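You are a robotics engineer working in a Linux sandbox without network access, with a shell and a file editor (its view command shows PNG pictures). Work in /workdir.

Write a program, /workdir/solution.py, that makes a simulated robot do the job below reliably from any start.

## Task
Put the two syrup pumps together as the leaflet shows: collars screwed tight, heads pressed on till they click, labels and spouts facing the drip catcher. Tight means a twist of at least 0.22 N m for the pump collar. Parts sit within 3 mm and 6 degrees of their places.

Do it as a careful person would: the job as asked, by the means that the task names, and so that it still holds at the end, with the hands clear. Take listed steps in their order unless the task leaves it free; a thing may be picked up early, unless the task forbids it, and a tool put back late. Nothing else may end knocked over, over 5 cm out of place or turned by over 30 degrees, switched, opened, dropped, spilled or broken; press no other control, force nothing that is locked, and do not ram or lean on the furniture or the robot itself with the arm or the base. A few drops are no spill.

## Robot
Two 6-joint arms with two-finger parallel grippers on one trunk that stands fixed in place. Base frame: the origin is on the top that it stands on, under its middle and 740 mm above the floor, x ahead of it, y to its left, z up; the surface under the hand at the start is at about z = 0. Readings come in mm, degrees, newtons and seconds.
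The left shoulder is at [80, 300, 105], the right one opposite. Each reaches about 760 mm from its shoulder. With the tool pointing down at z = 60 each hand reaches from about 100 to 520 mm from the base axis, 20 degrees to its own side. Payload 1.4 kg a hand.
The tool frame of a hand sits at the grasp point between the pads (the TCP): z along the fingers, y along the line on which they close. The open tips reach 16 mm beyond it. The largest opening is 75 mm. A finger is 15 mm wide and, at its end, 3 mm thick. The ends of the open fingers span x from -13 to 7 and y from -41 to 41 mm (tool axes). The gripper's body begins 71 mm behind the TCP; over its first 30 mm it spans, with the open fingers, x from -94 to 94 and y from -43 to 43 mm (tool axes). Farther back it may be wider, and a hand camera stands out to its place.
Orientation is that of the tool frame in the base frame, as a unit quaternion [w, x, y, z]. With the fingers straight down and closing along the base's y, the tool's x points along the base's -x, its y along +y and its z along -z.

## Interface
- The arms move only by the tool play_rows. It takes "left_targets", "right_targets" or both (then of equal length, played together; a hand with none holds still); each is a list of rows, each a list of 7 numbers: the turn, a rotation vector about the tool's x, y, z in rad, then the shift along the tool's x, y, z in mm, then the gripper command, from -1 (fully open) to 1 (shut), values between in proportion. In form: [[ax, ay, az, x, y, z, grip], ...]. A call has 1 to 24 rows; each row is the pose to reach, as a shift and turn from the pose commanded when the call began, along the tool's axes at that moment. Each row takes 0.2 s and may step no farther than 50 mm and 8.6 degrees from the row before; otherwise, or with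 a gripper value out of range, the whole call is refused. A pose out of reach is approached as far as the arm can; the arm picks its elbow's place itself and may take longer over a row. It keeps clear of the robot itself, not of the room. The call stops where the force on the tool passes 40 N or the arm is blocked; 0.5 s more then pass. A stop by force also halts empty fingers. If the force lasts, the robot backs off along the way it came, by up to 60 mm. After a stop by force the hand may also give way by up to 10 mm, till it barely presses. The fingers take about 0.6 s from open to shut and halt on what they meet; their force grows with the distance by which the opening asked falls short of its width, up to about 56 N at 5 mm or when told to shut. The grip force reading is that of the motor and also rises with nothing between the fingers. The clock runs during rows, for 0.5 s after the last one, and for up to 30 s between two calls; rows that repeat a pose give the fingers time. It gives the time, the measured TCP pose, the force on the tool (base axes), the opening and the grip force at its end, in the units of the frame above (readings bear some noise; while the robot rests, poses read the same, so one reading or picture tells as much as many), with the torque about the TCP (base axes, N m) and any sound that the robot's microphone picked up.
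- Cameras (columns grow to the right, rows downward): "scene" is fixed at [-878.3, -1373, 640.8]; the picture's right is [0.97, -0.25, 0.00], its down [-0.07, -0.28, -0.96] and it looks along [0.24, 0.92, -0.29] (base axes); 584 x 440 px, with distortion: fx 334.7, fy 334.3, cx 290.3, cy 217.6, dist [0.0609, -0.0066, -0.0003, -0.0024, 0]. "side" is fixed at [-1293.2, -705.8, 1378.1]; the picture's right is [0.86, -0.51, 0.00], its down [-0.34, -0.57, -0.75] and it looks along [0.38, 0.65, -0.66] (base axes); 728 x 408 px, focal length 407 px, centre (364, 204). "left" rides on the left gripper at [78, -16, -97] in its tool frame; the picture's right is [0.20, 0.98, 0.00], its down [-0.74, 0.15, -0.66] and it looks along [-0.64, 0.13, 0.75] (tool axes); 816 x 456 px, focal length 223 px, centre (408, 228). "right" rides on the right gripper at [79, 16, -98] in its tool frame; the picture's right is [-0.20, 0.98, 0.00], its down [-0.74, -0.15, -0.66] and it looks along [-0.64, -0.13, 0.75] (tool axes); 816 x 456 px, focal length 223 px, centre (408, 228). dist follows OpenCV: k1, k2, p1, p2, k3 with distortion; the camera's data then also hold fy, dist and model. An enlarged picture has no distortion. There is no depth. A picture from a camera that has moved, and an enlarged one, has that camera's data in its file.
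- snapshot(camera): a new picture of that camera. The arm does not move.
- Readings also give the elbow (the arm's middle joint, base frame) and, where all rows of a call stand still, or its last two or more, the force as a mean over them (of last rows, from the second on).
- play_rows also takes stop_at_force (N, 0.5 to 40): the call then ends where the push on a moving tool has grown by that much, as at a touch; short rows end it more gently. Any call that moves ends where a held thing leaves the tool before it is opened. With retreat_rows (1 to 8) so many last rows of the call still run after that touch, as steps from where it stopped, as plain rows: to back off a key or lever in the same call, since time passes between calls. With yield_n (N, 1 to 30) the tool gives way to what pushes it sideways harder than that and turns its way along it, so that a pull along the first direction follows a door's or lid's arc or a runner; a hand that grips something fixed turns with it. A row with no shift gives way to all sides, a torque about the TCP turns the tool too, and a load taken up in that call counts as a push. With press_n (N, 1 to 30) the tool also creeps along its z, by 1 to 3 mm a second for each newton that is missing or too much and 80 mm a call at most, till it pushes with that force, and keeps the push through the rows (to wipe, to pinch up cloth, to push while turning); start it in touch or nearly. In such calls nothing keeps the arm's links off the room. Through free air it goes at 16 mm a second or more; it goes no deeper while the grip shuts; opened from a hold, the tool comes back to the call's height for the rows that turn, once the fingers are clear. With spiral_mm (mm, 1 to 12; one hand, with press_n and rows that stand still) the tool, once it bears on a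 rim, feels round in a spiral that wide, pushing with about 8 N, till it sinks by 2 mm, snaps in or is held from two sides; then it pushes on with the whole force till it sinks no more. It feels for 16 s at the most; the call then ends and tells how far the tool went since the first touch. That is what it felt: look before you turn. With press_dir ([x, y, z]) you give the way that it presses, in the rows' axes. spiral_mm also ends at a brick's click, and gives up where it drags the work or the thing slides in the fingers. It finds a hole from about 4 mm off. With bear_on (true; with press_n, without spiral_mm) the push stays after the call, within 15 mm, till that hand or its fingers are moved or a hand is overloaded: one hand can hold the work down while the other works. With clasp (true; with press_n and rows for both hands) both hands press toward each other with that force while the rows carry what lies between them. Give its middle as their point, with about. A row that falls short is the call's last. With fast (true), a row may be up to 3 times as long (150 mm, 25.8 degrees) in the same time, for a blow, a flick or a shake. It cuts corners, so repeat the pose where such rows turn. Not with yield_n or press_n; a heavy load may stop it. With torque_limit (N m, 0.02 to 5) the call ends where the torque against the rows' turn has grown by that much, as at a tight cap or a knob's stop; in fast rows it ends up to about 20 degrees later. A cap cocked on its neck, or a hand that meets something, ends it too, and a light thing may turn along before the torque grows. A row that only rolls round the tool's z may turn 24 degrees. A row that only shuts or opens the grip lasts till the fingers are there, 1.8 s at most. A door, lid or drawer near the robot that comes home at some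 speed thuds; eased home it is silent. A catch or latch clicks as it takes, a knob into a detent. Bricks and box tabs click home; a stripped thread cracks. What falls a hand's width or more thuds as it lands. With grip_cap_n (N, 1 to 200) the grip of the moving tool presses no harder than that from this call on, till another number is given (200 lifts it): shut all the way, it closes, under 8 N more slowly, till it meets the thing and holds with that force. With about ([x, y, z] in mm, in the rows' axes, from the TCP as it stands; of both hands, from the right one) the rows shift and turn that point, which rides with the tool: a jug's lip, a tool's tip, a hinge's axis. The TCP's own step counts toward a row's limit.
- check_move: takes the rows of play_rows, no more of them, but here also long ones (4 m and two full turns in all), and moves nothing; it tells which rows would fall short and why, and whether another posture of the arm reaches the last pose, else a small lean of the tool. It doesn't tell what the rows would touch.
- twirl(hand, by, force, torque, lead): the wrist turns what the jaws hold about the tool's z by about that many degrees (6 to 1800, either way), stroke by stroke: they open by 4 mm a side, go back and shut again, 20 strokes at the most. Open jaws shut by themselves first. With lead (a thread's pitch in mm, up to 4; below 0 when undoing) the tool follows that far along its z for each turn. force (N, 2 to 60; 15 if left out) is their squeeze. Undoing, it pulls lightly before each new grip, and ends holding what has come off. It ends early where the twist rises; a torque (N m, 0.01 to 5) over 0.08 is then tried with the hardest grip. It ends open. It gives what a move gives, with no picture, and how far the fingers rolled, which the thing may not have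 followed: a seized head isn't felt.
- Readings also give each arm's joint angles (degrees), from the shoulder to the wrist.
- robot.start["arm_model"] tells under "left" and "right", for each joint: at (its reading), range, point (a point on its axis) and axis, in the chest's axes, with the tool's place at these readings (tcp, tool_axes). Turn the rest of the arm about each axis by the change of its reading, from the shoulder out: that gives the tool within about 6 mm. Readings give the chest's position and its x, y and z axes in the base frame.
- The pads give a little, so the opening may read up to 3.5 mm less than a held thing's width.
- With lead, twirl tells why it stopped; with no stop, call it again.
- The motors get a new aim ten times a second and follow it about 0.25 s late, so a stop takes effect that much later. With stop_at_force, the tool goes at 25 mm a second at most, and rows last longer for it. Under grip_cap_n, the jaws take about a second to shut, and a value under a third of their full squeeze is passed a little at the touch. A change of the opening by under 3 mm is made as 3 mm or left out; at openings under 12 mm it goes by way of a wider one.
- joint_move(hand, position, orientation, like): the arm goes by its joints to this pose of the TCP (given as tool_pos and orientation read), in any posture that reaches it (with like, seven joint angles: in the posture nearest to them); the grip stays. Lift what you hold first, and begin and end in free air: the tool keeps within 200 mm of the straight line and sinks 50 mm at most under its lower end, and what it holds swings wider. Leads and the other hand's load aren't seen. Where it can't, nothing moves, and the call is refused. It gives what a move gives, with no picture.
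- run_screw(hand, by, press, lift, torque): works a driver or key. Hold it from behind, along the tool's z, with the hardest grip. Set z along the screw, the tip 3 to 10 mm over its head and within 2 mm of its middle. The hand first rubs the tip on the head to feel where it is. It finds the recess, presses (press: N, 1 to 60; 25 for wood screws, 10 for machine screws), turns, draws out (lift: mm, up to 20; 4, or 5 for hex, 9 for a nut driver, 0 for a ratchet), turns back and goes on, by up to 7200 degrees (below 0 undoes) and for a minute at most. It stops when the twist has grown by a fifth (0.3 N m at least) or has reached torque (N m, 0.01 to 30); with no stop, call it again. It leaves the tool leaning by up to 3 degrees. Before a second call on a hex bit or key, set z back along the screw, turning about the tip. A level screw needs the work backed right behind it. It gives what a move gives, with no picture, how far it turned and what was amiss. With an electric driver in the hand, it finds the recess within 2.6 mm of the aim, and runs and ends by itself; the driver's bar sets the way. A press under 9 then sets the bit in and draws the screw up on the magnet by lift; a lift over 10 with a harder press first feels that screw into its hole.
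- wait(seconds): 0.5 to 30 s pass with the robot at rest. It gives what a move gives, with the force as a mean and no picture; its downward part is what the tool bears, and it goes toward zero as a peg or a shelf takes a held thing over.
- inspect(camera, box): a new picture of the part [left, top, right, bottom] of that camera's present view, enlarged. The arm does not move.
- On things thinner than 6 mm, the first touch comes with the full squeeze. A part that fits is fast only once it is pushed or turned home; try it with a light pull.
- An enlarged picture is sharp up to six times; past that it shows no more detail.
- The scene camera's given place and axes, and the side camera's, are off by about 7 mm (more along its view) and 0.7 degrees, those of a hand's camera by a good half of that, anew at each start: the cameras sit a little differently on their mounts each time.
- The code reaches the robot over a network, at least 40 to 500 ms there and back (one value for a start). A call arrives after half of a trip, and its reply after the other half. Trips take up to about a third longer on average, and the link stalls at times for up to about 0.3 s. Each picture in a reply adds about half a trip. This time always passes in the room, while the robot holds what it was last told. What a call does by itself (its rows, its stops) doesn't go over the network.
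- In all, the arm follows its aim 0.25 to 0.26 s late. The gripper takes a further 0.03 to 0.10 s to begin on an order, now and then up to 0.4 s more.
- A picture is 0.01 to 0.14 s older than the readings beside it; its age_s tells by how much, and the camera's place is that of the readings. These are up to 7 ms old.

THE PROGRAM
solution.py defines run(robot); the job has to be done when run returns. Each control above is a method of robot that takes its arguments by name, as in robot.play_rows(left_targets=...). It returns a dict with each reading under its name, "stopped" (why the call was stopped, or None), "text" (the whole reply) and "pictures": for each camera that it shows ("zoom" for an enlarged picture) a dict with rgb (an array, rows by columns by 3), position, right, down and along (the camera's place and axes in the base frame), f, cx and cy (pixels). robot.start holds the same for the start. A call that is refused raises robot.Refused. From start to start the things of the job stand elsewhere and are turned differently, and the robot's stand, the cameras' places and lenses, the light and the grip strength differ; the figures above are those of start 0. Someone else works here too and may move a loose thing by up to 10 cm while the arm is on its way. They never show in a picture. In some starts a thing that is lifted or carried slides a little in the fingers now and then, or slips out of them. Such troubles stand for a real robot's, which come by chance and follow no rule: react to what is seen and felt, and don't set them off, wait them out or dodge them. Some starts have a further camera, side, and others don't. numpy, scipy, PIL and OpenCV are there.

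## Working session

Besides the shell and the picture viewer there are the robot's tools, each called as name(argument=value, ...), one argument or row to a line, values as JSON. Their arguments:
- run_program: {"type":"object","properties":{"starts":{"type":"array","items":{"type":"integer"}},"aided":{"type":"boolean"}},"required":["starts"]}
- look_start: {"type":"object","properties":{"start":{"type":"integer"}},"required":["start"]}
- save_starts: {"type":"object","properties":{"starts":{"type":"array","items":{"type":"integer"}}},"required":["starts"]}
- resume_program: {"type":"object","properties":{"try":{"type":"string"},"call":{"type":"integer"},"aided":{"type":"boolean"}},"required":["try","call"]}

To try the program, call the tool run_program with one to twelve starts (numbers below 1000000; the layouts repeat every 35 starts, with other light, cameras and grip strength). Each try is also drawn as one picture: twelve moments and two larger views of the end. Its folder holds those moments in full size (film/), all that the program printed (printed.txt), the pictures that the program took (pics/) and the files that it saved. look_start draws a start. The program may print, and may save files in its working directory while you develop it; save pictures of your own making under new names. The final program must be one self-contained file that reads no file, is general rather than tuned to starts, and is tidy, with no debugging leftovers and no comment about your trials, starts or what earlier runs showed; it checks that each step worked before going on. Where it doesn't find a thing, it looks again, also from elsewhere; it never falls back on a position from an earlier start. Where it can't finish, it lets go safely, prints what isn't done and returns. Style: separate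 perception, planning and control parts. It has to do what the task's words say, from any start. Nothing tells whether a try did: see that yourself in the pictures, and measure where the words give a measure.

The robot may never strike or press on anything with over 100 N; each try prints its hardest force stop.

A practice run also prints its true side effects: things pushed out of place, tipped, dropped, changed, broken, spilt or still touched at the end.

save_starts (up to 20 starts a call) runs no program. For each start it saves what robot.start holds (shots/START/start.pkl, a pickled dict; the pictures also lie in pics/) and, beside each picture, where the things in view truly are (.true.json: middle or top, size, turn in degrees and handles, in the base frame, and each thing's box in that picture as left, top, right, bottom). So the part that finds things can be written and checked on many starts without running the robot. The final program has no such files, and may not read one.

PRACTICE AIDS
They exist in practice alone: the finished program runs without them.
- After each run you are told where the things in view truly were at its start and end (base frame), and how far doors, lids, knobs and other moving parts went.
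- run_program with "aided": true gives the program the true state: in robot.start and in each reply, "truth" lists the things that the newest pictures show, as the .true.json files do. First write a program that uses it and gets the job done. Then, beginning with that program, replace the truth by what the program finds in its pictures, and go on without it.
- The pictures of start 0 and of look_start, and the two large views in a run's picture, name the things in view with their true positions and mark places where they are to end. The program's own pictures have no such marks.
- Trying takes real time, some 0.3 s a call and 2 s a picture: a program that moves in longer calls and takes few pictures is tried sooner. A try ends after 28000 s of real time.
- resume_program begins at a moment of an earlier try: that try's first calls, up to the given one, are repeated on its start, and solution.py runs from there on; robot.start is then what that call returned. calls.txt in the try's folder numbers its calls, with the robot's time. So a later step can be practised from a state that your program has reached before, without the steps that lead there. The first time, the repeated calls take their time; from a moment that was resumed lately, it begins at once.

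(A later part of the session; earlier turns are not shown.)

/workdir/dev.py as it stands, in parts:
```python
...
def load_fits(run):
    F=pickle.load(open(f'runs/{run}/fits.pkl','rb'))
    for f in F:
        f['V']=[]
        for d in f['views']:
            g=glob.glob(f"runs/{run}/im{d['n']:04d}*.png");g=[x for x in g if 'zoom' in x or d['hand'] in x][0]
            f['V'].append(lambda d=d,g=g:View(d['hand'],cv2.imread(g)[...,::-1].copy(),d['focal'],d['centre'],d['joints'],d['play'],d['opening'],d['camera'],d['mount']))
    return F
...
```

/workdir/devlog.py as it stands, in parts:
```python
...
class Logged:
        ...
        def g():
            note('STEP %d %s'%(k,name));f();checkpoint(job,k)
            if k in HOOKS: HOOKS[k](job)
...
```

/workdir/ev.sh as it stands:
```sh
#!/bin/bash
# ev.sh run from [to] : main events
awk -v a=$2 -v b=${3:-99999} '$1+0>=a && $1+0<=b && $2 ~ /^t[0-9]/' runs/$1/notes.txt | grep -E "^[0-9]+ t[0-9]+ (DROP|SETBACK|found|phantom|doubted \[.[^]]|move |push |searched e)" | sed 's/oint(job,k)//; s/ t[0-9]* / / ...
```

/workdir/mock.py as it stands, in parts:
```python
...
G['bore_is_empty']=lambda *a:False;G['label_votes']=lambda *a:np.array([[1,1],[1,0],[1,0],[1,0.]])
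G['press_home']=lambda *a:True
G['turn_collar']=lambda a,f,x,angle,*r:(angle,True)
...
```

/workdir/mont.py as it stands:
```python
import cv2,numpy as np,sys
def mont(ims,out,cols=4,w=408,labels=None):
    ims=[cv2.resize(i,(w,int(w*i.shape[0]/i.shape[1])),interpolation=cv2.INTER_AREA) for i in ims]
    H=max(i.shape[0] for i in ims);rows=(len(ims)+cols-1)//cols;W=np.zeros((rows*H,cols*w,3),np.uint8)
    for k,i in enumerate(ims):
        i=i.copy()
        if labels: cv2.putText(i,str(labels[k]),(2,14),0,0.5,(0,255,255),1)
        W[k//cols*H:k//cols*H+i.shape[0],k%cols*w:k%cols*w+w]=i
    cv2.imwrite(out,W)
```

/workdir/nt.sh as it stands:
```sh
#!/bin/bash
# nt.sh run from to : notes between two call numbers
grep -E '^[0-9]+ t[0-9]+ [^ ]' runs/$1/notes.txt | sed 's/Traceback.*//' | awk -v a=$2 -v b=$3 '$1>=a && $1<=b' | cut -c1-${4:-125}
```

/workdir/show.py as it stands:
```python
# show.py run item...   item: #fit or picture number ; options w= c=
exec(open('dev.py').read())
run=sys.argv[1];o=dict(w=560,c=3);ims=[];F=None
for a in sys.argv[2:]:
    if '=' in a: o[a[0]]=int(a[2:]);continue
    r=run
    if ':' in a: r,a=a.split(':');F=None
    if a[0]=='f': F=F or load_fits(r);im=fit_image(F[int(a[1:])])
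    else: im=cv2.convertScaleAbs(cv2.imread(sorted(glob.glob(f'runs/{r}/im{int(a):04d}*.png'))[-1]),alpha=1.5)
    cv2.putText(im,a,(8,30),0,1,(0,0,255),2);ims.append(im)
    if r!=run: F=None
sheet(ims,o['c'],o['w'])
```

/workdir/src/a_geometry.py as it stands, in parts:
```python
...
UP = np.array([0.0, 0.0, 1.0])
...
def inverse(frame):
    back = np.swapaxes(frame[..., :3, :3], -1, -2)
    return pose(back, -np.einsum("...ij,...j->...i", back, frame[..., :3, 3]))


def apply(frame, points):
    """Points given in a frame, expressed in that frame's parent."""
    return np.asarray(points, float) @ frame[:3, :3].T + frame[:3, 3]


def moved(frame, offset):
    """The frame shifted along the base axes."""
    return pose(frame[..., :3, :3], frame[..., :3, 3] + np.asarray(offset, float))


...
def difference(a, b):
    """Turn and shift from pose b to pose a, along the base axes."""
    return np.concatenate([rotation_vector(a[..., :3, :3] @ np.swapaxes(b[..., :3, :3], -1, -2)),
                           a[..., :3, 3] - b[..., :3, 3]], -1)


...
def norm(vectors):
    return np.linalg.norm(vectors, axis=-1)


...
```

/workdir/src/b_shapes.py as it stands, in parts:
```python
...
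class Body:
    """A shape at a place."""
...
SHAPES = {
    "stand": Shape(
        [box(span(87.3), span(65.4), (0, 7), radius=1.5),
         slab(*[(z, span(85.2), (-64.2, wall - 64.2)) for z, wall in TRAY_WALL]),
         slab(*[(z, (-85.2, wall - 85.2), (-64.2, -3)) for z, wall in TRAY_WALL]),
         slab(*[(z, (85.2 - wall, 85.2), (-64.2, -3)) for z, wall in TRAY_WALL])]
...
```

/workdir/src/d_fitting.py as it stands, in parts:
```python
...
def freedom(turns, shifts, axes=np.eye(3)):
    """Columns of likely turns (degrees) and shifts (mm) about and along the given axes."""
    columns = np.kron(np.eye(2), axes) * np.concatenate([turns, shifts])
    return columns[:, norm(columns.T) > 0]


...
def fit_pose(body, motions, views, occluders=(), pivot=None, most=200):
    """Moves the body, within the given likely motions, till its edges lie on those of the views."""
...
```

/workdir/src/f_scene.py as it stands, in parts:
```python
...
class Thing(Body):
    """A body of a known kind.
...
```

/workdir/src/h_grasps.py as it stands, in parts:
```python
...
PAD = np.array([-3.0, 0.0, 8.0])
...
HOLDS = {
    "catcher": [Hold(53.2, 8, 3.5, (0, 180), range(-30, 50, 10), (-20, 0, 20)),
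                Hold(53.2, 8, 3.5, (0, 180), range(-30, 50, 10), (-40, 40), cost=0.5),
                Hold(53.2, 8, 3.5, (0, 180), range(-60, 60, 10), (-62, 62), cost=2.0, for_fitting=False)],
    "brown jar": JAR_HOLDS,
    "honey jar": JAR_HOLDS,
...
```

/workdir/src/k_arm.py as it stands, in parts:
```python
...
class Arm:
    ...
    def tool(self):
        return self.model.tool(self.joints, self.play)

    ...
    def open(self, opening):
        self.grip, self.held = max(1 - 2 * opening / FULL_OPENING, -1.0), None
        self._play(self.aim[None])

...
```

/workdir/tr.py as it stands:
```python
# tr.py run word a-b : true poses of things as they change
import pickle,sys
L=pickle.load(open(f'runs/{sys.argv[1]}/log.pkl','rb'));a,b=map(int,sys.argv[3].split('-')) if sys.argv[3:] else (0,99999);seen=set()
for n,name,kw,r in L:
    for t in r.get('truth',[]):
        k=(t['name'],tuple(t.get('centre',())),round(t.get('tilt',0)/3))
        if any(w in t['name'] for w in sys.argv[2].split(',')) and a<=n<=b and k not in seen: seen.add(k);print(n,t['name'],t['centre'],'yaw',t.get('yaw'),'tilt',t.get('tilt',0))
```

run_program(
  starts=[77,81,80,76,70,73],
  aided=true,
)

```text
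start 77: the program ran to its end; ended at 1261 s after 746 calls; force stops 0; side effects: none; picture: runs/026_start77/film.png
truly, at the start (base frame, mm): syrup stand middle [318.0, 121.0, 24.0], turned 3.0 degrees; drip catcher middle [147.0, 103.0, 9.0], turned -108.0 degrees; brown sugar jar middle [424.0, 516.0, 67.0], turned 58.0 degrees; pump barrel middle [410.0, 394.0, 11.0], turned -151.0 degrees; pump spring middle [467.0, 129.0, 15.0], turned -90.0 degrees; pump plunger middle [295.0, 352.0, 46.0], turned -90.0 degrees; honey jar middle [374.0, -17.0, 67.0], turned 62.0 degrees; pump barrel middle [610.0, -75.0, 11.0], turned -82.0 degrees; pump plunger middle [283.0, -114.0, 46.0], turned -94.0 degrees; pump collar middle [145.0, 320.0, 16.0], turned 12.0 degrees; pump head middle [175.0, 515.0, 14.0], turned -1.0 degrees; pump collar middle [494.0, -217.0, 16.0], turned 145.0 degrees; pump head middle [257.0, -6.0, 14.0], turned -23.0 degrees; rice box cover middle [413.0, -400.0, 18.0], turned -90.0 degrees; parts drainer middle [295.0, 380.0, 24.0], turned -90.0 degrees; long divider middle [281.0, -400.0, 24.0], turned -90.0 degrees
truly, at the end (base frame, mm): syrup stand middle [318.0, 121.0, 24.0], turned 3.0 degrees; drip catcher middle [319.0, 89.0, 17.0], turned -177.0 degrees; brown sugar jar middle [270.0, 149.0, 75.0], turned 3.0 degrees; pump barrel middle [271.0, 149.0, 91.0], turned -9.0 degrees; pump plunger middle [271.0, 148.0, 160.0], turned -179.0 degrees; honey jar middle [361.0, 152.0, 75.0], turned 3.0 degrees; pump barrel middle [361.0, 152.0, 91.0], turned 44.0 degrees; pump plunger middle [360.0, 151.0, 160.0], turned 3.0 degrees; pump collar middle [144.0, 320.0, 16.0], turned 12.0 degrees; pump head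 middle [175.0, 515.0, 14.0], turned -1.0 degrees; pump collar middle [494.0, -217.0, 16.0], turned 145.0 degrees; pump head middle [257.0, -6.0, 14.0], turned -23.0 degrees; parts drainer middle [294.0, 380.0, 24.0], turned -90.0 degrees; leaflet middle [595.0, 303.0, 133.0], turned -89.0 degrees; parts drainer middle [281.0, -142.0, 24.0], turned -93.0 degrees; short divider middle [209.0, -400.0, 24.0], turned -90.0 degrees
Setback: the barrel was let fall.
Setback: the spring was let fall.
Setback: the spring didn't go where it was pushed.
Setback: the plunger was let fall.
Both pumps are assembled.

start 81: the program ran to its end; ended at 1169 s after 769 calls; force stops 0; side effects: none; picture: runs/026_start81/film.png
truly, at the start (base frame, mm): syrup stand middle [369.0, 181.0, 24.0], turned 11.0 degrees; drip catcher middle [155.0, 141.0, 9.0], turned 2.0 degrees; brown sugar jar middle [139.0, 435.0, 67.0], turned 150.0 degrees; pump barrel middle [449.0, 542.0, 11.0], turned -145.0 degrees; pump spring middle [295.0, 302.0, 15.0], turned -90.0 degrees; pump plunger middle [310.0, 443.0, 46.0], turned -91.0 degrees; honey jar middle [529.0, -146.0, 67.0], turned 69.0 degrees; pump barrel middle [572.0, -5.0, 11.0], turned -106.0 degrees; pump spring middle [431.0, -138.0, 15.0], turned -73.0 degrees; pump collar middle [390.0, 521.0, 16.0], turned 106.0 degrees; pump head middle [190.0, 256.0, 14.0], turned 66.0 degrees; pump collar middle [144.0, -42.0, 16.0], turned 95.0 degrees; pump head middle [145.0, 57.0, 14.0], turned 172.0 degrees; rice box cover middle [413.0, -350.0, 18.0], turned -90.0 degrees; long divider middle [281.0, -350.0, 24.0], turned -90.0 degrees; short divider middle [245.0, -350.0, 24.0], turned -90.0 degrees
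truly, at the end (base frame, mm): syrup stand middle [369.0, 181.0, 24.0], turned 11.0 degrees; drip catcher middle [374.0, 152.0, 17.0], turned 11.0 degrees; brown sugar jar middle [317.0, 201.0, 75.0], turned 11.0 degrees; pump barrel middle [407.0, 220.0, 91.0], turned 64.0 degrees; pump plunger middle [318.0, 200.0, 160.0], turned -108.0 degrees; honey jar middle [408.0, 220.0, 75.0], turned 12.0 degrees; pump barrel middle [317.0, 200.0, 91.0], turned -43.0 degrees; pump plunger middle [406.0, 220.0, 160.0], turned 11.0 degrees; pump collar middle [390.0, 521.0, 16.0], turned 106.0 degrees; pump head middle [190.0, 256.0, 14.0], turned 66.0 degrees; pump collar middle [144.0, -42.0, 16.0], turned 95.0 degrees; pump head middle [145.0, 57.0, 14.0], turned 172.0 degrees; leaflet middle [604.0, 380.0, 133.0], turned -90.0 degrees; parts drainer middle [310.0, 471.0, 24.0], turned -91.0 degrees; parts drainer middle [294.0, -66.0, 24.0], turned -98.0 degrees
Setback: the barrel was let fall.
Setback: the spring was let fall.
Setback: the plunger was let fall.
Both pumps are assembled.

start 80: the program ran to its end; ended at 934 s after 654 calls; force stops 0; side effects: none; picture: runs/026_start80/film.png
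truly, at the start (base frame, mm): syrup stand middle [368.0, 78.0, 24.0], turned -87.0 degrees; drip catcher middle [134.0, 101.0, 9.0], turned 34.0 degrees; brown sugar jar middle [459.0, 264.0, 67.0], turned -101.0 degrees; pump barrel middle [340.0, 317.0, 15.0], turned -82.0 degrees; pump spring middle [175.0, 280.0, 15.0], turned -21.0 degrees; pump plunger middle [284.0, 279.0, 46.0], turned -88.0 degrees; honey jar middle [397.0, -90.0, 67.0], turned 12.0 degrees; pump barrel middle [452.0, -223.0, 11.0], turned -28.0 degrees; pump spring middle [459.0, -95.0, 15.0], turned -30.0 degrees; pump plunger middle [282.0, -159.0, 46.0], turned -91.0 degrees; pump collar middle [341.0, 461.0, 16.0], turned -162.0 degrees; pump head middle [122.0, 404.0, 14.0], turned 162.0 degrees; pump collar middle [588.0, -116.0, 16.0], turned 105.0 degrees; pump head middle [136.0, -58.0, 14.0], turned -131.0 degrees; parts drainer middle [282.0, 307.0, 24.0], turned -88.0 degrees; rice box cover middle [413.0, -450.0, 18.0], turned -90.0 degrees
truly, at the end (base frame, mm): syrup stand middle [368.0, 78.0, 24.0], turned -87.0 degrees; drip catcher middle [337.0, 78.0, 17.0], turned 93.0 degrees; brown sugar jar middle [395.0, 126.0, 75.0], turned -86.0 degrees; pump barrel middle [394.0, 126.0, 91.0], turned -9.0 degrees; pump plunger middle [394.0, 126.0, 160.0], turned -179.0 degrees; honey jar middle [400.0, 34.0, 75.0], turned -86.0 degrees; pump barrel middle [400.0, 35.0, 91.0], turned 128.0 degrees; pump spring middle [394.0, 125.0, 107.0], turned 162.0 degrees; pump plunger middle [400.0, 35.0, 160.0], turned -26.0 degrees; pump collar middle [341.0, 461.0, 16.0], turned -162.0 degrees; pump head middle [122.0, 404.0, 14.0], turned 162.0 degrees; pump collar middle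 [588.0, -116.0, 16.0], turned 105.0 degrees; pump head middle [136.0, -58.0, 14.0], turned -131.0 degrees; parts drainer middle [282.0, -187.0, 24.0], turned -91.0 degrees; parts drainer middle [282.0, 307.0, 24.0], turned -88.0 degrees; leaflet middle [606.0, 300.0, 133.0], turned -91.0 degrees
Setback: the barrel was let fall.
Setback: the spring was let fall.
Setback: the plunger was let fall.
Both pumps are assembled.

start 76: the program ran to its end; ended at 1243 s after 817 calls; force stops 0; side effects: none; picture: runs/026_start76/film.png
truly, at the start (base frame, mm): syrup stand middle [370.0, -20.0, 24.0], turned -88.0 degrees; drip catcher middle [178.0, 14.0, 9.0], turned -173.0 degrees; brown sugar jar middle [383.0, 164.0, 67.0], turned -115.0 degrees; pump barrel middle [150.0, 139.0, 11.0], turned 27.0 degrees; pump spring middle [364.0, 313.0, 15.0], turned -163.0 degrees; pump plunger middle [295.0, 202.0, 46.0], turned -90.0 degrees; honey jar middle [415.0, -239.0, 67.0], turned 6.0 degrees; pump barrel middle [174.0, -273.0, 11.0], turned 174.0 degrees; pump spring middle [429.0, -141.0, 15.0], turned 38.0 degrees; pump plunger middle [299.0, -221.0, 46.0], turned -92.0 degrees; pump collar middle [415.0, 307.0, 16.0], turned -85.0 degrees; pump head middle [183.0, 258.0, 14.0], turned -91.0 degrees; pump collar middle [406.0, -328.0, 16.0], turned 56.0 degrees; pump head middle [136.0, -133.0, 14.0], turned -135.0 degrees; parts drainer middle [299.0, -248.0, 24.0], turned -92.0 degrees; parts drainer middle [295.0, 230.0, 24.0], turned -90.0 degrees
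truly, at the end (base frame, mm): syrup stand middle [370.0, -20.0, 24.0], turned -88.0 degrees; drip catcher middle [340.0, -21.0, 17.0], turned -88.0 degrees; brown sugar jar middle [398.0, 27.0, 75.0], turned -88.0 degrees; pump barrel middle [398.0, 28.0, 91.0], turned -163.0 degrees; pump plunger middle [398.0, 27.0, 160.0], turned -155.0 degrees; honey jar middle [402.0, -65.0, 75.0], turned -88.0 degrees; pump barrel middle [403.0, -65.0, 91.0], turned 88.0 degrees; pump plunger middle [402.0, -66.0, 160.0], turned -133.0 degrees; pump collar middle [415.0, 307.0, 16.0], turned -85.0 degrees; pump head middle [183.0, 258.0, 14.0], turned -91.0 degrees; pump collar middle [406.0, -328.0, 16.0], turned 56.0 degrees; pump head middle [136.0, -133.0, 14.0], turned -135.0 degrees; leaflet middle [591.0, 57.0, 133.0], turned -92.0 degrees; parts drainer middle [298.0, -249.0, 24.0], turned -92.0 degrees; parts drainer middle [295.0, 230.0, 24.0], turned -90.0 degrees
Setback: the barrel was let fall.
Setback: the spring was let fall.
Setback: the spring didn't go where it was pushed.
Setback: the plunger was let fall.
Both pumps are assembled.

start 70: the program ran to its end; ended at 1997 s after 1097 calls; force stops 0; side effects: none; picture: runs/026_start70/film.png
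truly, at the start (base frame, mm): syrup stand middle [319.0, 16.0, 24.0], turned -95.0 degrees; drip catcher middle [195.0, 30.0, 9.0], turned -90.0 degrees; brown sugar jar middle [358.0, 180.0, 67.0], turned 85.0 degrees; pump barrel middle [145.0, 167.0, 11.0], turned -90.0 degrees; pump spring middle [339.0, 267.0, 15.0], turned 7.0 degrees; honey jar middle [545.0, -31.0, 67.0], turned -38.0 degrees; pump barrel middle [187.0, -313.0, 11.0], turned 109.0 degrees; pump plunger middle [290.0, -187.0, 46.0], turned -83.0 degrees; pump collar middle [30.0, 138.0, 16.0], turned 128.0 degrees; pump head middle [270.0, 194.0, 14.0], turned -111.0 degrees; pump collar middle [127.0, 34.0, 16.0], turned -169.0 degrees; pump head middle [404.0, -179.0, 14.0], turned 84.0 degrees; leaflet middle [532.0, 250.0, 133.0], turned -89.0 degrees; parts drainer middle [294.0, -215.0, 24.0], turned -83.0 degrees; parts drainer middle [235.0, 313.0, 24.0], turned -84.0 degrees; rice box cover middle [363.0, -500.0, 18.0], turned -90.0 degrees
truly, at the end (base frame, mm): syrup stand middle [318.0, 16.0, 24.0], turned -95.0 degrees; drip catcher middle [289.0, 20.0, 17.0], turned -95.0 degrees; brown sugar jar middle [353.0, 59.0, 75.0], turned -95.0 degrees; pump barrel middle [352.0, 59.0, 91.0], turned 128.0 degrees; pump plunger middle [351.0, 60.0, 160.0], turned 89.0 degrees; honey jar middle [344.0, -33.0, 75.0], turned -95.0 degrees; pump barrel middle [344.0, -34.0, 91.0], turned 82.0 degrees; pump plunger middle [344.0, -34.0, 160.0], turned -75.0 degrees; pump collar middle [30.0, 138.0, 16.0], turned 128.0 degrees; pump head middle [270.0, 194.0, 14.0], turned -111.0 degrees; pump collar middle [127.0, 34.0, 16.0], turned -169.0 degrees; pump head middle [404.0, -179.0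, 14.0], turned 84.0 degrees; parts drainer middle [293.0, -215.0, 24.0], turned -83.0 degrees; leaflet middle [532.0, 250.0, 133.0], turned -89.0 degrees; parts drainer middle [236.0, 313.0, 24.0], turned -84.0 degrees
Setback: the honey jar doesn't go in.
Setback: the barrel was let fall.
Setback: the spring was let fall.
Setback: the plunger was let fall.
Setback: there is no way to bring the plunger to its place.
Both pumps are assembled.

start 73: the program ran to its end; ended at 1066 s after 669 calls; force stops 0; side effects: none; picture: runs/026_start73/film.png
truly, at the start (base frame, mm): syrup stand middle [376.0, -27.0, 24.0], turned -92.0 degrees; drip catcher middle [177.0, 72.0, 9.0], turned 178.0 degrees; brown sugar jar middle [164.0, 210.0, 67.0], turned -69.0 degrees; pump barrel middle [376.0, 260.0, 11.0], turned -21.0 degrees; honey jar middle [543.0, -102.0, 67.0], turned -50.0 degrees; pump barrel middle [125.0, -129.0, 11.0], turned 166.0 degrees; pump plunger middle [307.0, -231.0, 46.0], turned -85.0 degrees; pump collar middle [424.0, 123.0, 16.0], turned -90.0 degrees; pump head middle [182.0, 334.0, 14.0], turned 121.0 degrees; pump collar middle [453.0, -173.0, 16.0], turned 172.0 degrees; pump head middle [183.0, -246.0, 14.0], turned -93.0 degrees; parts drainer middle [310.0, -259.0, 24.0], turned -85.0 degrees; parts drainer middle [295.0, 230.0, 24.0], turned -90.0 degrees; leaflet middle [604.0, 180.0, 133.0], turned -90.0 degrees; rice box cover middle [413.0, -550.0, 18.0], turned -90.0 degrees; long divider middle [281.0, -550.0, 24.0], turned -90.0 degrees
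truly, at the end (base frame, mm): syrup stand middle [376.0, -27.0, 24.0], turned -92.0 degrees; drip catcher middle [346.0, -26.0, 17.0], turned -92.0 degrees; brown sugar jar middle [407.0, 17.0, 75.0], turned -92.0 degrees; pump barrel middle [406.0, 17.0, 91.0], turned 2.0 degrees; pump plunger middle [406.0, 17.0, 160.0], turned 70.0 degrees; honey jar middle [405.0, -73.0, 75.0], turned -92.0 degrees; pump barrel middle [404.0, -74.0, 91.0], turned 76.0 degrees; pump plunger middle [404.0, -74.0, 160.0], turned -136.0 degrees; pump collar middle [424.0, 123.0, 16.0], turned -90.0 degrees; pump head middle [182.0, 334.0, 14.0], turned 121.0 degrees; pump collar middle [453.0, -173.0, 16.0], turned 172.0 degrees; pump head middle [183.0, -246.0, 14.0], turned -93.0 degrees; parts drainer middle [310.0, -259.0, 24.0], turned -84.0 degrees; leaflet middle [604.0, 180.0, 133.0], turned -90.0 degrees; parts drainer middle [294.0, 232.0, 24.0], turned -90.0 degrees
Setback: the barrel was let fall.
Setback: the spring was let fall.
Setback: the plunger was let fall.
Both pumps are assembled.
```

```bash
cd /workdir && export OMP_NUM_THREADS=1 && sed -i "s/^G\['press_home'\]/G['fit_coil']=lambda f,*a:f\nG['press_home']/" mock.py && ./ev.sh 026_start70 41 | head -70; n=$(grep -m1 "STEP 3" runs/026_start70/notes.txt | cut -d' ' -f1); m=$(grep -m1 "doesn't go in" runs/026_start70/notes.txt | cut -d' ' -f1); ./nt.sh 026_start70 $n $m 130 | grep -v "lower left" | head -70; cat > contacts.py <<'E'
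import pickle,glob,sys,re,numpy as np
for run in sorted(glob.glob(f'runs/{sys.argv[1]}_start*')):
    L=pickle.load(open(run+'/log.pkl','rb'));out=[]
    for i,e in enumerate(L):
        t=e[3].get('text','');m=re.findall(r'[^.\n(]*(?:leant|would meet)[^\n]*',t)
        if m or e[3].get('stopped'): out.append((i,(m+[e[3].get('stopped')])[0][:90]))
    if out: print(run,len(out),out[:4])
E
python3 contacts.py 026
```

```text
98 move brown jar right tilt 40 final False
136 move brown jar right tilt 30 final True
185 move honey jar right tilt 40 final True
488 SETBACK the honey jar doesn't go inTraceback (most recent call last):
505 move honey jar left tilt 40 final True
555 move barrel left tilt 80 final False
568 DROP barrel at [195.7   7.4  67. ]
570 SETBACK the barrel was let fallry
581 found barrel s1.01 lean 86 at [194.8   6.9  15. ]
583 move barrel right tilt 90 final False
611 move barrel right tilt 85 final True
676 move barrel right tilt 90 final True
745 move spring left tilt 30 final True
760 DROP spring at [377.8 153.4 137.1]
762 SETBACK the spring was let fallry
773 found spring s1.48 lean 90 at [395.9  17.    8.5]
779 phantom spring at [395.9  17.    8.5]
779 found spring s1.16 lean 90 at [417.8  19.2   5.6]
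781 push spring along [ 0.3 -0.9  0. ] by 70
825 move spring right tilt 110 final False
858 move spring right tilt 80 final True
903 move spring right tilt 30 final True
944 move plunger right tilt 50 final True
956 DROP plunger at [257.8 265.4  80.7]
958 SETBACK the plunger was let fally
972 found plunger s0.86 lean 102 at [214.7 220.1   8. ]
975 SETBACK there is no way to bring the plunger to its place
977 move plunger left tilt 110 final False
1049 move plunger right tilt 30 final True
185 t365 label brown jar [1. 0. 0. 0.] [1. 0. 0. 0.]
185 t365 CHECKPOINT 2
185 t365 STEP 3 fit the honey jar
185 t365 move honey jar right tilt 40 final True
188 t371 #23 measure honey jar s0.80 n156 d[-0.2 -0.4 -0.3  0.7 -2.1 -1.8] at [540.1 -47.6  -1.8]
191 t375 #24 measure honey jar s0.81 n145 d[-0.  -0.2 -0.1 -0.4  0.   0.1] at [539.9 -47.6  -1.7]
199 t389 gripped 55.5 of 56.0 miss 1.2
201 t391 #25 held honey jar s0.49 n111 d[-0.   2.8 -0.   2.5 -0.2 -1.4] at [535.8 -51.7  20.2]
201 t391 #26 held honey jar s0.56 n115 d[-0.4  1.  -0.3  5.2 -0.1 -0.2] at [536.2 -51.   17.4]
201 t391 #27 held honey jar s0.56 n115 d[-0.2  0.7 -0.1  5.2 -0.2 -0.3] at [536.4 -50.9  17.5]
203 t395 #28 held honey jar s0.52 n115 d[-0.2  0.3  0.3 -0.3 -0.1  0.1] at [339.  -39.2  61.7]
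203 t395 #29 held honey jar s0.52 n112 d[-1.1  2.4  0.3  0.7  0.3  0.7] at [336.3 -37.7  60.6]
203 t395 #30 held honey jar s0.52 n115 d[-0.1  0.3 -0.  -0.3  0.   0.2] at [338.9 -39.3  61.6]
204 t395 #31 measure stand s0.72 n87 d[ 0.2 -0.   0.1 -0.2 -0.2  0. ] at [313.2   9.7   0.3]
210 t405 #32 held honey jar s0.53 n115 d[ 0.3 -0.1  0.1  0.1 -0.   0. ] at [336.9 -40.2  60.6]
210 t405 #33 held honey jar s0.54 n115 d[ 0.6 -1.6  0.3 -0.8 -0.1 -0.9] at [338.7 -40.8  61.8]
210 t405 #34 held honey jar s0.55 n115 d[ 0.3 -1.4 -0.  -0.5  0.  -1.1] at [338.1 -40.5  61.8]
211 t405 #35 measure stand s0.76 n95 d[ 0.1 -0.   0.   0.1 -0.4  0.4] at [313.4   9.3   0.7]
212 t408 over honey jar [-0.4  0.  -0.3 -0.7 -0.1 46.8]
230 t439 blocked honey jar [ 0.3  0.   0.2 -0.8 -0.2 16.3]
233 t444 #36 held honey jar s0.51 n112 d[-0.6  1.4  0.2  0.5  0.1  0.2] at [334.1 -40.2  58.9]
233 t444 #37 held honey jar s0.55 n116 d[-0.1 -1.8 -0.5 -1.6  0.1 -2.8] at [337.5 -41.6  62.5]
233 t444 #38 held honey jar s0.54 n115 d[-0.  -1.  -0.2 -0.4 -0.  -0.9] at [336.8 -41.4  60.3]
234 t444 #39 measure stand s0.73 n89 d[-0.   0.   0.  -0.1  0.2 -0.1] at [313.2   9.5   0.6]
239 t451 #40 held honey jar s0.49 n115 d[-0.1  0.3  0.1 -0.7  0.1 -0.3] at [338.  -39.6  61.1]
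239 t451 #41 held honey jar s0.50 n111 d[-0.1  0.7 -0.  -2.5  0.  -1.7] at [338.1 -39.7  63.3]
239 t451 #42 held honey jar s0.52 n111 d[-0.1  0.2 -0.1 -2.4  0.1 -2. ] at [338.3 -39.8  63.5]
240 t451 #43 measure stand s0.69 n92 d[-0.   0.   0.  -0.2  0.4 -0.2] at [313.    9.9   0.3]
246 t462 over honey jar [ 0.2 -0.3  0.2  0.7  0.8 48. ]
266 t497 blocked honey jar [ 0.3  0.2  0.3 -1.9  0.8 22.1]
269 t501 #44 held honey jar s0.51 n111 d[-0.1  0.2  0.1  0.6 -0.1  1. ] at [337.2 -39.8  58.4]
269 t501 #45 held honey jar s0.51 n111 d[-0.2  0.5  0.1  1.3 -0.1  2. ] at [336.9 -39.7  57.2]
269 t501 #46 held honey jar s0.51 n112 d[-0.5  0.8 -0.2  0.9  0.   1.1] at [336.4 -39.4  58.2]
270 t501 #47 measure stand s0.76 n100 d[ 0.   0.1  0.  -0.8  0.4  0.1] at [312.2  10.3   0.5]
273 t506 #48 held honey jar s0.53 n111 d[ 0.1  0.   0.  -0.4  0.1 -0.4] at [338.7 -39.3  61.8]
273 t506 #49 held honey jar s0.52 n111 d[ 0.1  0.1  0.1 -0.5  0.1 -0.4] at [338.6 -39.3  61.8]
273 t506 #50 held honey jar s0.52 n112 d[-0.2  0.6 -0.  -1.1  0.2 -1.8] at [337.6 -38.9  63.3]
274 t506 #51 measure stand s0.72 n93 d[ 0.1 -0.   0.1  0.4 -0.4  0.2] at [312.6   9.9   0.7]
280 t516 over honey jar [ 0.1 -0.   0.1 -0.  -0.2 46.9]
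300 t551 blocked honey jar [-0.3  0.1  0.2 -0.9 -0.7 21.8]
303 t555 #52 held honey jar s0.53 n111 d[-0.2  0.6 -0.  -0.1 -0.2 -0.4] at [337.1 -40.3  60.5]
303 t555 #53 held honey jar s0.53 n111 d[-0.2 -0.9 -0.1  0.5 -0.2 -0.6] at [338.1 -40.5  60.2]
303 t555 #54 held honey jar s0.53 n111 d[-0.2 -1.1 -0.1  0.6 -0.2 -0.9] at [338.1 -40.5  60.4]
304 t555 #55 measure stand s0.74 n97 d[-0.   0.  -0.2  0.5 -0.3 -0.1] at [313.1   9.5   0.6]
311 t566 #56 held honey jar s0.52 n112 d[-0.1  0.7 -0.   0.7  0.1  1.5] at [335.9 -38.4  59.4]
311 t566 #57 held honey jar s0.52 n112 d[-0.1  1.1  0.   0.6  0.1  1.8] at [335.7 -38.4  59.2]
311 t566 #58 held honey jar s0.53 n112 d[-0.1  1.1  0.   0.6  0.1  1.8] at [335.7 -38.4  59.3]
312 t566 #59 measure stand s0.78 n93 d[ 0.   0.1  0.2 -1.   1.2 -0.3] at [312.1  10.7   0.3]
318 t577 over honey jar [ 0.1 -0.3  0.1  1.1  1.2 47.3]
337 t610 blocked honey jar [ 0.2  0.5  0.3 -1.3  1.2 21. ]
340 t614 #60 held honey jar s0.52 n112 d[ 0.1 -1.1  0.2  1.   0.3  0.8] at [336.7 -39.   55.6]
340 t614 #61 held honey jar s0.52 n115 d[ 0.2 -1.7  0.2  1.4  0.4  0.7] at [337.1 -39.2  55.4]
340 t614 #62 held honey jar s0.55 n115 d[-0.6  1.   0.1  5.4  0.7  5.2] at [334.  -37.7  49.4]
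341 t614 #63 measure stand s0.75 n107 d[-0.  -0.1 -0.1  0.2 -0.1  0.4] at [312.4  10.6   0.7]
348 t625 #64 held honey jar s0.52 n113 d[ 0.1 -0.3  0.1 -0.2 -0.2 -0.4] at [340.  -40.8  60.6]
348 t625 #65 held honey jar s0.54 n111 d[ 0.1 -0.3 -0.  -2.  -0.1 -2.9] at [339.8 -40.6  63.7]
348 t625 #66 held honey jar s0.54 n111 d[ 0.1 -0.4 -0.  -2.  -0.1 -3. ] at [339.8 -40.6  63.7]
349 t625 #67 measure stand s0.74 n93 d[ 0.  -0.  -0.3  1.5 -1.6  0.1] at [313.9   9.    0.8]
355 t636 over honey jar [ 0.1  0.4  0.2 -1.4 -0.1 46.7]
372 t666 blocked honey jar [ 0.  -0.2  0.7 -2.   0.5 19.9]
375 t670 #68 held honey jar s0.50 n112 d[ 0.1  0.4 -0.2  0.1  0.  -0.1] at [338.7 -40.9  59.7]
375 t670 #69 held honey jar s0.54 n111 d[ 0.1  0.3  0.  -1.8 -0.1 -2.5] at [338.7 -40.9  62.8]
375 t670 #70 held honey jar s0.54 n111 d[ 0.2  0.2  0.  -1.9 -0.1 -2.7] at [338.9 -40.9  63. ]
376 t670 #71 measure stand s0.73 n94 d[-0.2 -0.   0.2 -0.3 -0.1 -0.2] at [313.6   8.9   0.6]
383 t681 #72 held honey jar s0.52 n111 d[ 0.1  0.3  0.1  0.6 -0.1  1.2] at [335.7 -38.5  60.3]
383 t681 #73 held honey jar s0.53 n113 d[ 0.3 -1.2 -0.   1.6 -0.   1.5] at [336.8 -38.9  59.4]
383 t681 #74 held honey jar s0.53 n114 d[ 0.2 -1.  -0.1  1.5 -0.   1.5] at [336.7 -38.8  59.5]
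384 t681 #75 measure stand s0.72 n87 d[ 0.1  0.1  0.3 -2.4  2.5 -0.2] at [311.2  11.4   0.4]
390 t692 over honey jar [-0.  -0.6 -0.4  3.  -0.  47.6]
421 t743 blocked honey jar [-0.1  0.  -0.1  0.2 -0.4 22. ]
```

```bash
cd /workdir && export OMP_NUM_THREADS=1 && ./nt.sh 026_start70 212 230 130 | tail -21; python3 tr.py 026_start70 honey 186-275 | cut -c1-150; python3 show.py 026_start70 f23 f24 f27 f32 f35 f36 w=620 c=3
```

```text
212 t408 over honey jar [-0.4  0.  -0.3 -0.7 -0.1 46.8]
230 t439 blocked honey jar [ 0.3  0.   0.2 -0.8 -0.2 16.3]
186 honey jar [545.0, -31.0, 67.0] yaw -38.0 tilt 0
199 honey jar [544.0, -31.0, 67.0] yaw -38.0 tilt 0
200 honey jar [541.0, -34.0, 68.0] yaw -37.0 tilt 0
202 honey jar [345.0, -32.0, 111.0] yaw -95.0 tilt 1
205 honey jar [343.0, -33.0, 107.0] yaw -95.0 tilt 1
207 honey jar [342.0, -34.0, 109.0] yaw -95.0 tilt 1
208 honey jar [343.0, -32.0, 111.0] yaw -95.0 tilt 1
209 honey jar [343.0, -32.0, 109.0] yaw -95.0 tilt 1
212 honey jar [343.0, -33.0, 104.0] yaw -95.0 tilt 1
213 honey jar [343.0, -32.0, 102.0] yaw -94.0 tilt 1
214 honey jar [343.0, -32.0, 97.0] yaw -94.0 tilt 1
215 honey jar [343.0, -33.0, 94.0] yaw -94.0 tilt 1
216 honey jar [343.0, -33.0, 92.0] yaw -94.0 tilt 1
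217 honey jar [343.0, -33.0, 89.0] yaw -94.0 tilt 1
218 honey jar [344.0, -33.0, 87.0] yaw -94.0 tilt 1
219 honey jar [344.0, -33.0, 83.0] yaw -94.0 tilt 1
220 honey jar [344.0, -32.0, 82.0] yaw -94.0 tilt 1
221 honey jar [344.0, -32.0, 78.0] yaw -94.0 tilt 1
222 honey jar [344.0, -32.0, 76.0] yaw -94.0 tilt 1
224 honey jar [344.0, -33.0, 76.0] yaw -94.0 tilt 1
236 honey jar [344.0, -33.0, 107.0] yaw -95.0 tilt 1
237 honey jar [345.0, -33.0, 106.0] yaw -95.0 tilt 1
238 honey jar [345.0, -33.0, 107.0] yaw -95.0 tilt 1
241 honey jar [345.0, -32.0, 98.0] yaw -95.0 tilt 1
243 honey jar [344.0, -32.0, 98.0] yaw -96.0 tilt 0
246 honey jar [344.0, -32.0, 100.0] yaw -95.0 tilt 0
248 honey jar [344.0, -33.0, 97.0] yaw -95.0 tilt 0
249 honey jar [345.0, -33.0, 95.0] yaw -95.0 tilt 0
250 honey jar [344.0, -33.0, 93.0] yaw -95.0 tilt 0
251 honey jar [344.0, -33.0, 90.0] yaw -95.0 tilt 0
252 honey jar [344.0, -33.0, 88.0] yaw -95.0 tilt 0
253 honey jar [345.0, -33.0, 85.0] yaw -95.0 tilt 0
254 honey jar [345.0, -33.0, 84.0] yaw -95.0 tilt 1
255 honey jar [344.0, -33.0, 81.0] yaw -95.0 tilt 0
256 honey jar [344.0, -33.0, 78.0] yaw -95.0 tilt 0
257 honey jar [344.0, -33.0, 77.0] yaw -95.0 tilt 0
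258 honey jar [344.0, -33.0, 75.0] yaw -95.0 tilt 1
268 honey jar [344.0, -33.0, 102.0] yaw -95.0 tilt 0
271 honey jar [344.0, -33.0, 106.0] yaw -95.0 tilt 0
272 honey jar [345.0, -32.0, 105.0] yaw -95.0 tilt 0
275 honey jar [344.0, -33.0, 98.0] yaw -95.0 tilt 0
```

View /workdir/pics/a.png

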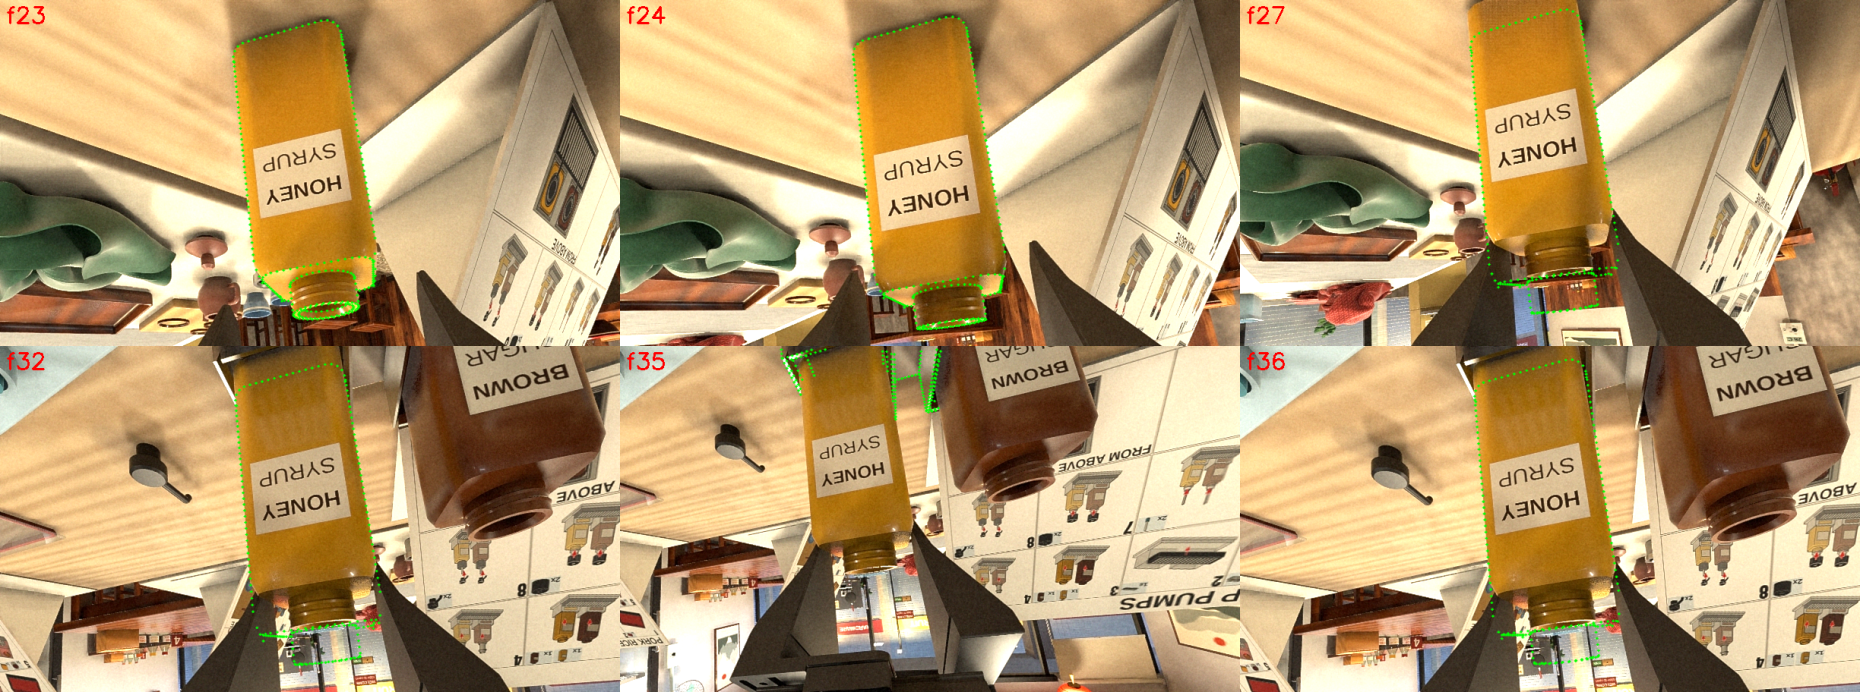

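```bash
cd /workdir && export OMP_NUM_THREADS=1 && cat > t.py <<'E'
exec(open('dev.py').read())
out=[];part=int(sys.argv[1])
for p in sorted(glob.glob('runs/02[0136]_start*/fits.pkl'))[part::2]:
    run=p.split('/')[1];F=load_fits(run);last=None;cnt=0;prev=None
    for k,f in enumerate(F):
        if f['text']!='held' or f['views'][0]['n']==last: continue
        last=f['views'][0]['n']
        d=f['views'][0];tool=d['camera']@inverse(d['mount']);load=inverse(tool)@f['before']
        same=prev is not None and prev[0]==f['kind'] and norm(difference(load,prev[1]))<25
        cnt=cnt+1 if same else 0;prev=(f['kind'],load)
        if cnt>1: continue
        v=f['V'][0]();th=Thing(SHAPES[f['kind']],f['before'],f['kind']);oth=[Body(SHAPES[a],b) for a,b in f['others']];r=[]
        for loose,sag in ((1,0),(3,0),(2.5,8),(2.5,16),(2.5,24)):
            m=freedom([1.0,2.5*loose,1.0],[1.2*loose,0.6,1.2*loose],tool[:3,:3])
            fit=fit_pose(replace(th,pose=moved(th.pose,-UP*sag)),m,[v],oth,apply(tool,PAD))
            r.append((fit.support,fit.seen,apply(fit.pose,apply(inverse(th.pose),apply(tool,PAD)))[2]-apply(tool,PAD)[2],fit.pose))
        out.append((run,k,f['kind'],r))
pickle.dump(out,open(f'/tmp/sag{part}.pkl','wb'))
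E
time (python3 t.py 0 & python3 t.py 1; wait); cat > t1.py <<'E'
exec(open('dev.py').read())
O=sum([pickle.load(open(f'/tmp/sag{p}.pkl','rb')) for p in (0,1)],[])
for kind in HOLDS:
    X=[o for o in O if o[2]==kind];s=np.array([max(o[3][0][0],o[3][1][0]) for o in X]);g=np.array([max([r[0] for r in o[3][2:] if r[2]<min(o[3][0][2],o[3][1][2])-3 and r[1]>20]+[0]) for o in X])-s
    print(kind,len(X),np.percentile(s,[0,5,25,50]),[(X[i][0][2:3]+X[i][0][-2:],X[i][1],round(float(s[i]),2),round(float(g[i]),2)) for i in np.argsort(-g)[:5]])
E
python3 t1.py
```

```text
catcher 69 [0.62 0.63 0.66 0.68] [('680', 4, 0.66, -0.04), ('053', 4, 0.66, -0.04), ('670', 3, 0.73, -0.04), ('379', 4, 0.69, -0.05), ('049', 2, 0.63, -0.05)]
brown jar 106 [0.36 0.66 0.72 0.76] [('680', 18, 0.44, 0.34), ('680', 15, 0.36, 0.09), ('670', 13, 0.76, -0.13), ('381', 17, 0.66, -0.14), ('377', 15, 0.61, -0.17)]
honey jar 80 [0.53 0.63 0.73 0.76] [('149', 32, 0.61, 0.25), ('670', 28, 0.53, 0.25), ('149', 29, 0.55, 0.24), ('670', 25, 0.56, 0.23), ('681', 20, 0.72, -0.12)]
barrel 174 [0.6  0.66 0.73 0.76] [('379', 49, 0.73, -0.09), ('379', 50, 0.72, -0.14), ('174', 53, 0.63, -0.16), ('379', 55, 0.72, -0.18), ('383', 44, 0.66, -0.18)]
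spring 150 [0.59 0.67 0.72 0.75] [('676', 94, 0.66, 0.07), ('379', 85, 0.65, 0.06), ('379', 67, 0.68, 0.0), ('171', 77, 0.74, -0.0), ('670', 159, 0.7, -0.01)]
plunger 130 [0.65 0.7  0.75 0.78] [('676', 123, 0.71, -0.02), ('677', 106, 0.76, -0.03), ('681', 114, 0.67, -0.04), ('170', 85, 0.72, -0.08), ('673', 87, 0.65, -0.1)]
collar 130 [0.41 0.62 0.8  0.85] [('175', 926, 0.41, 0.02), ('175', 929, 0.42, -0.02), ('378', 113, 0.67, -0.09), ('175', 655, 0.61, -0.11), ('175', 1192, 0.61, -0.13)]
head 155 [0.21 0.71 0.78 0.8 ] [('172', 156, 0.21, 0.08), ('379', 199, 0.8, -0.02), ('154', 160, 0.81, -0.05), ('154', 187, 0.82, -0.11), ('035', 176, 0.5, -0.18)]
real	1m20.092s
user	2m34.525s
sys	0m1.165s
```

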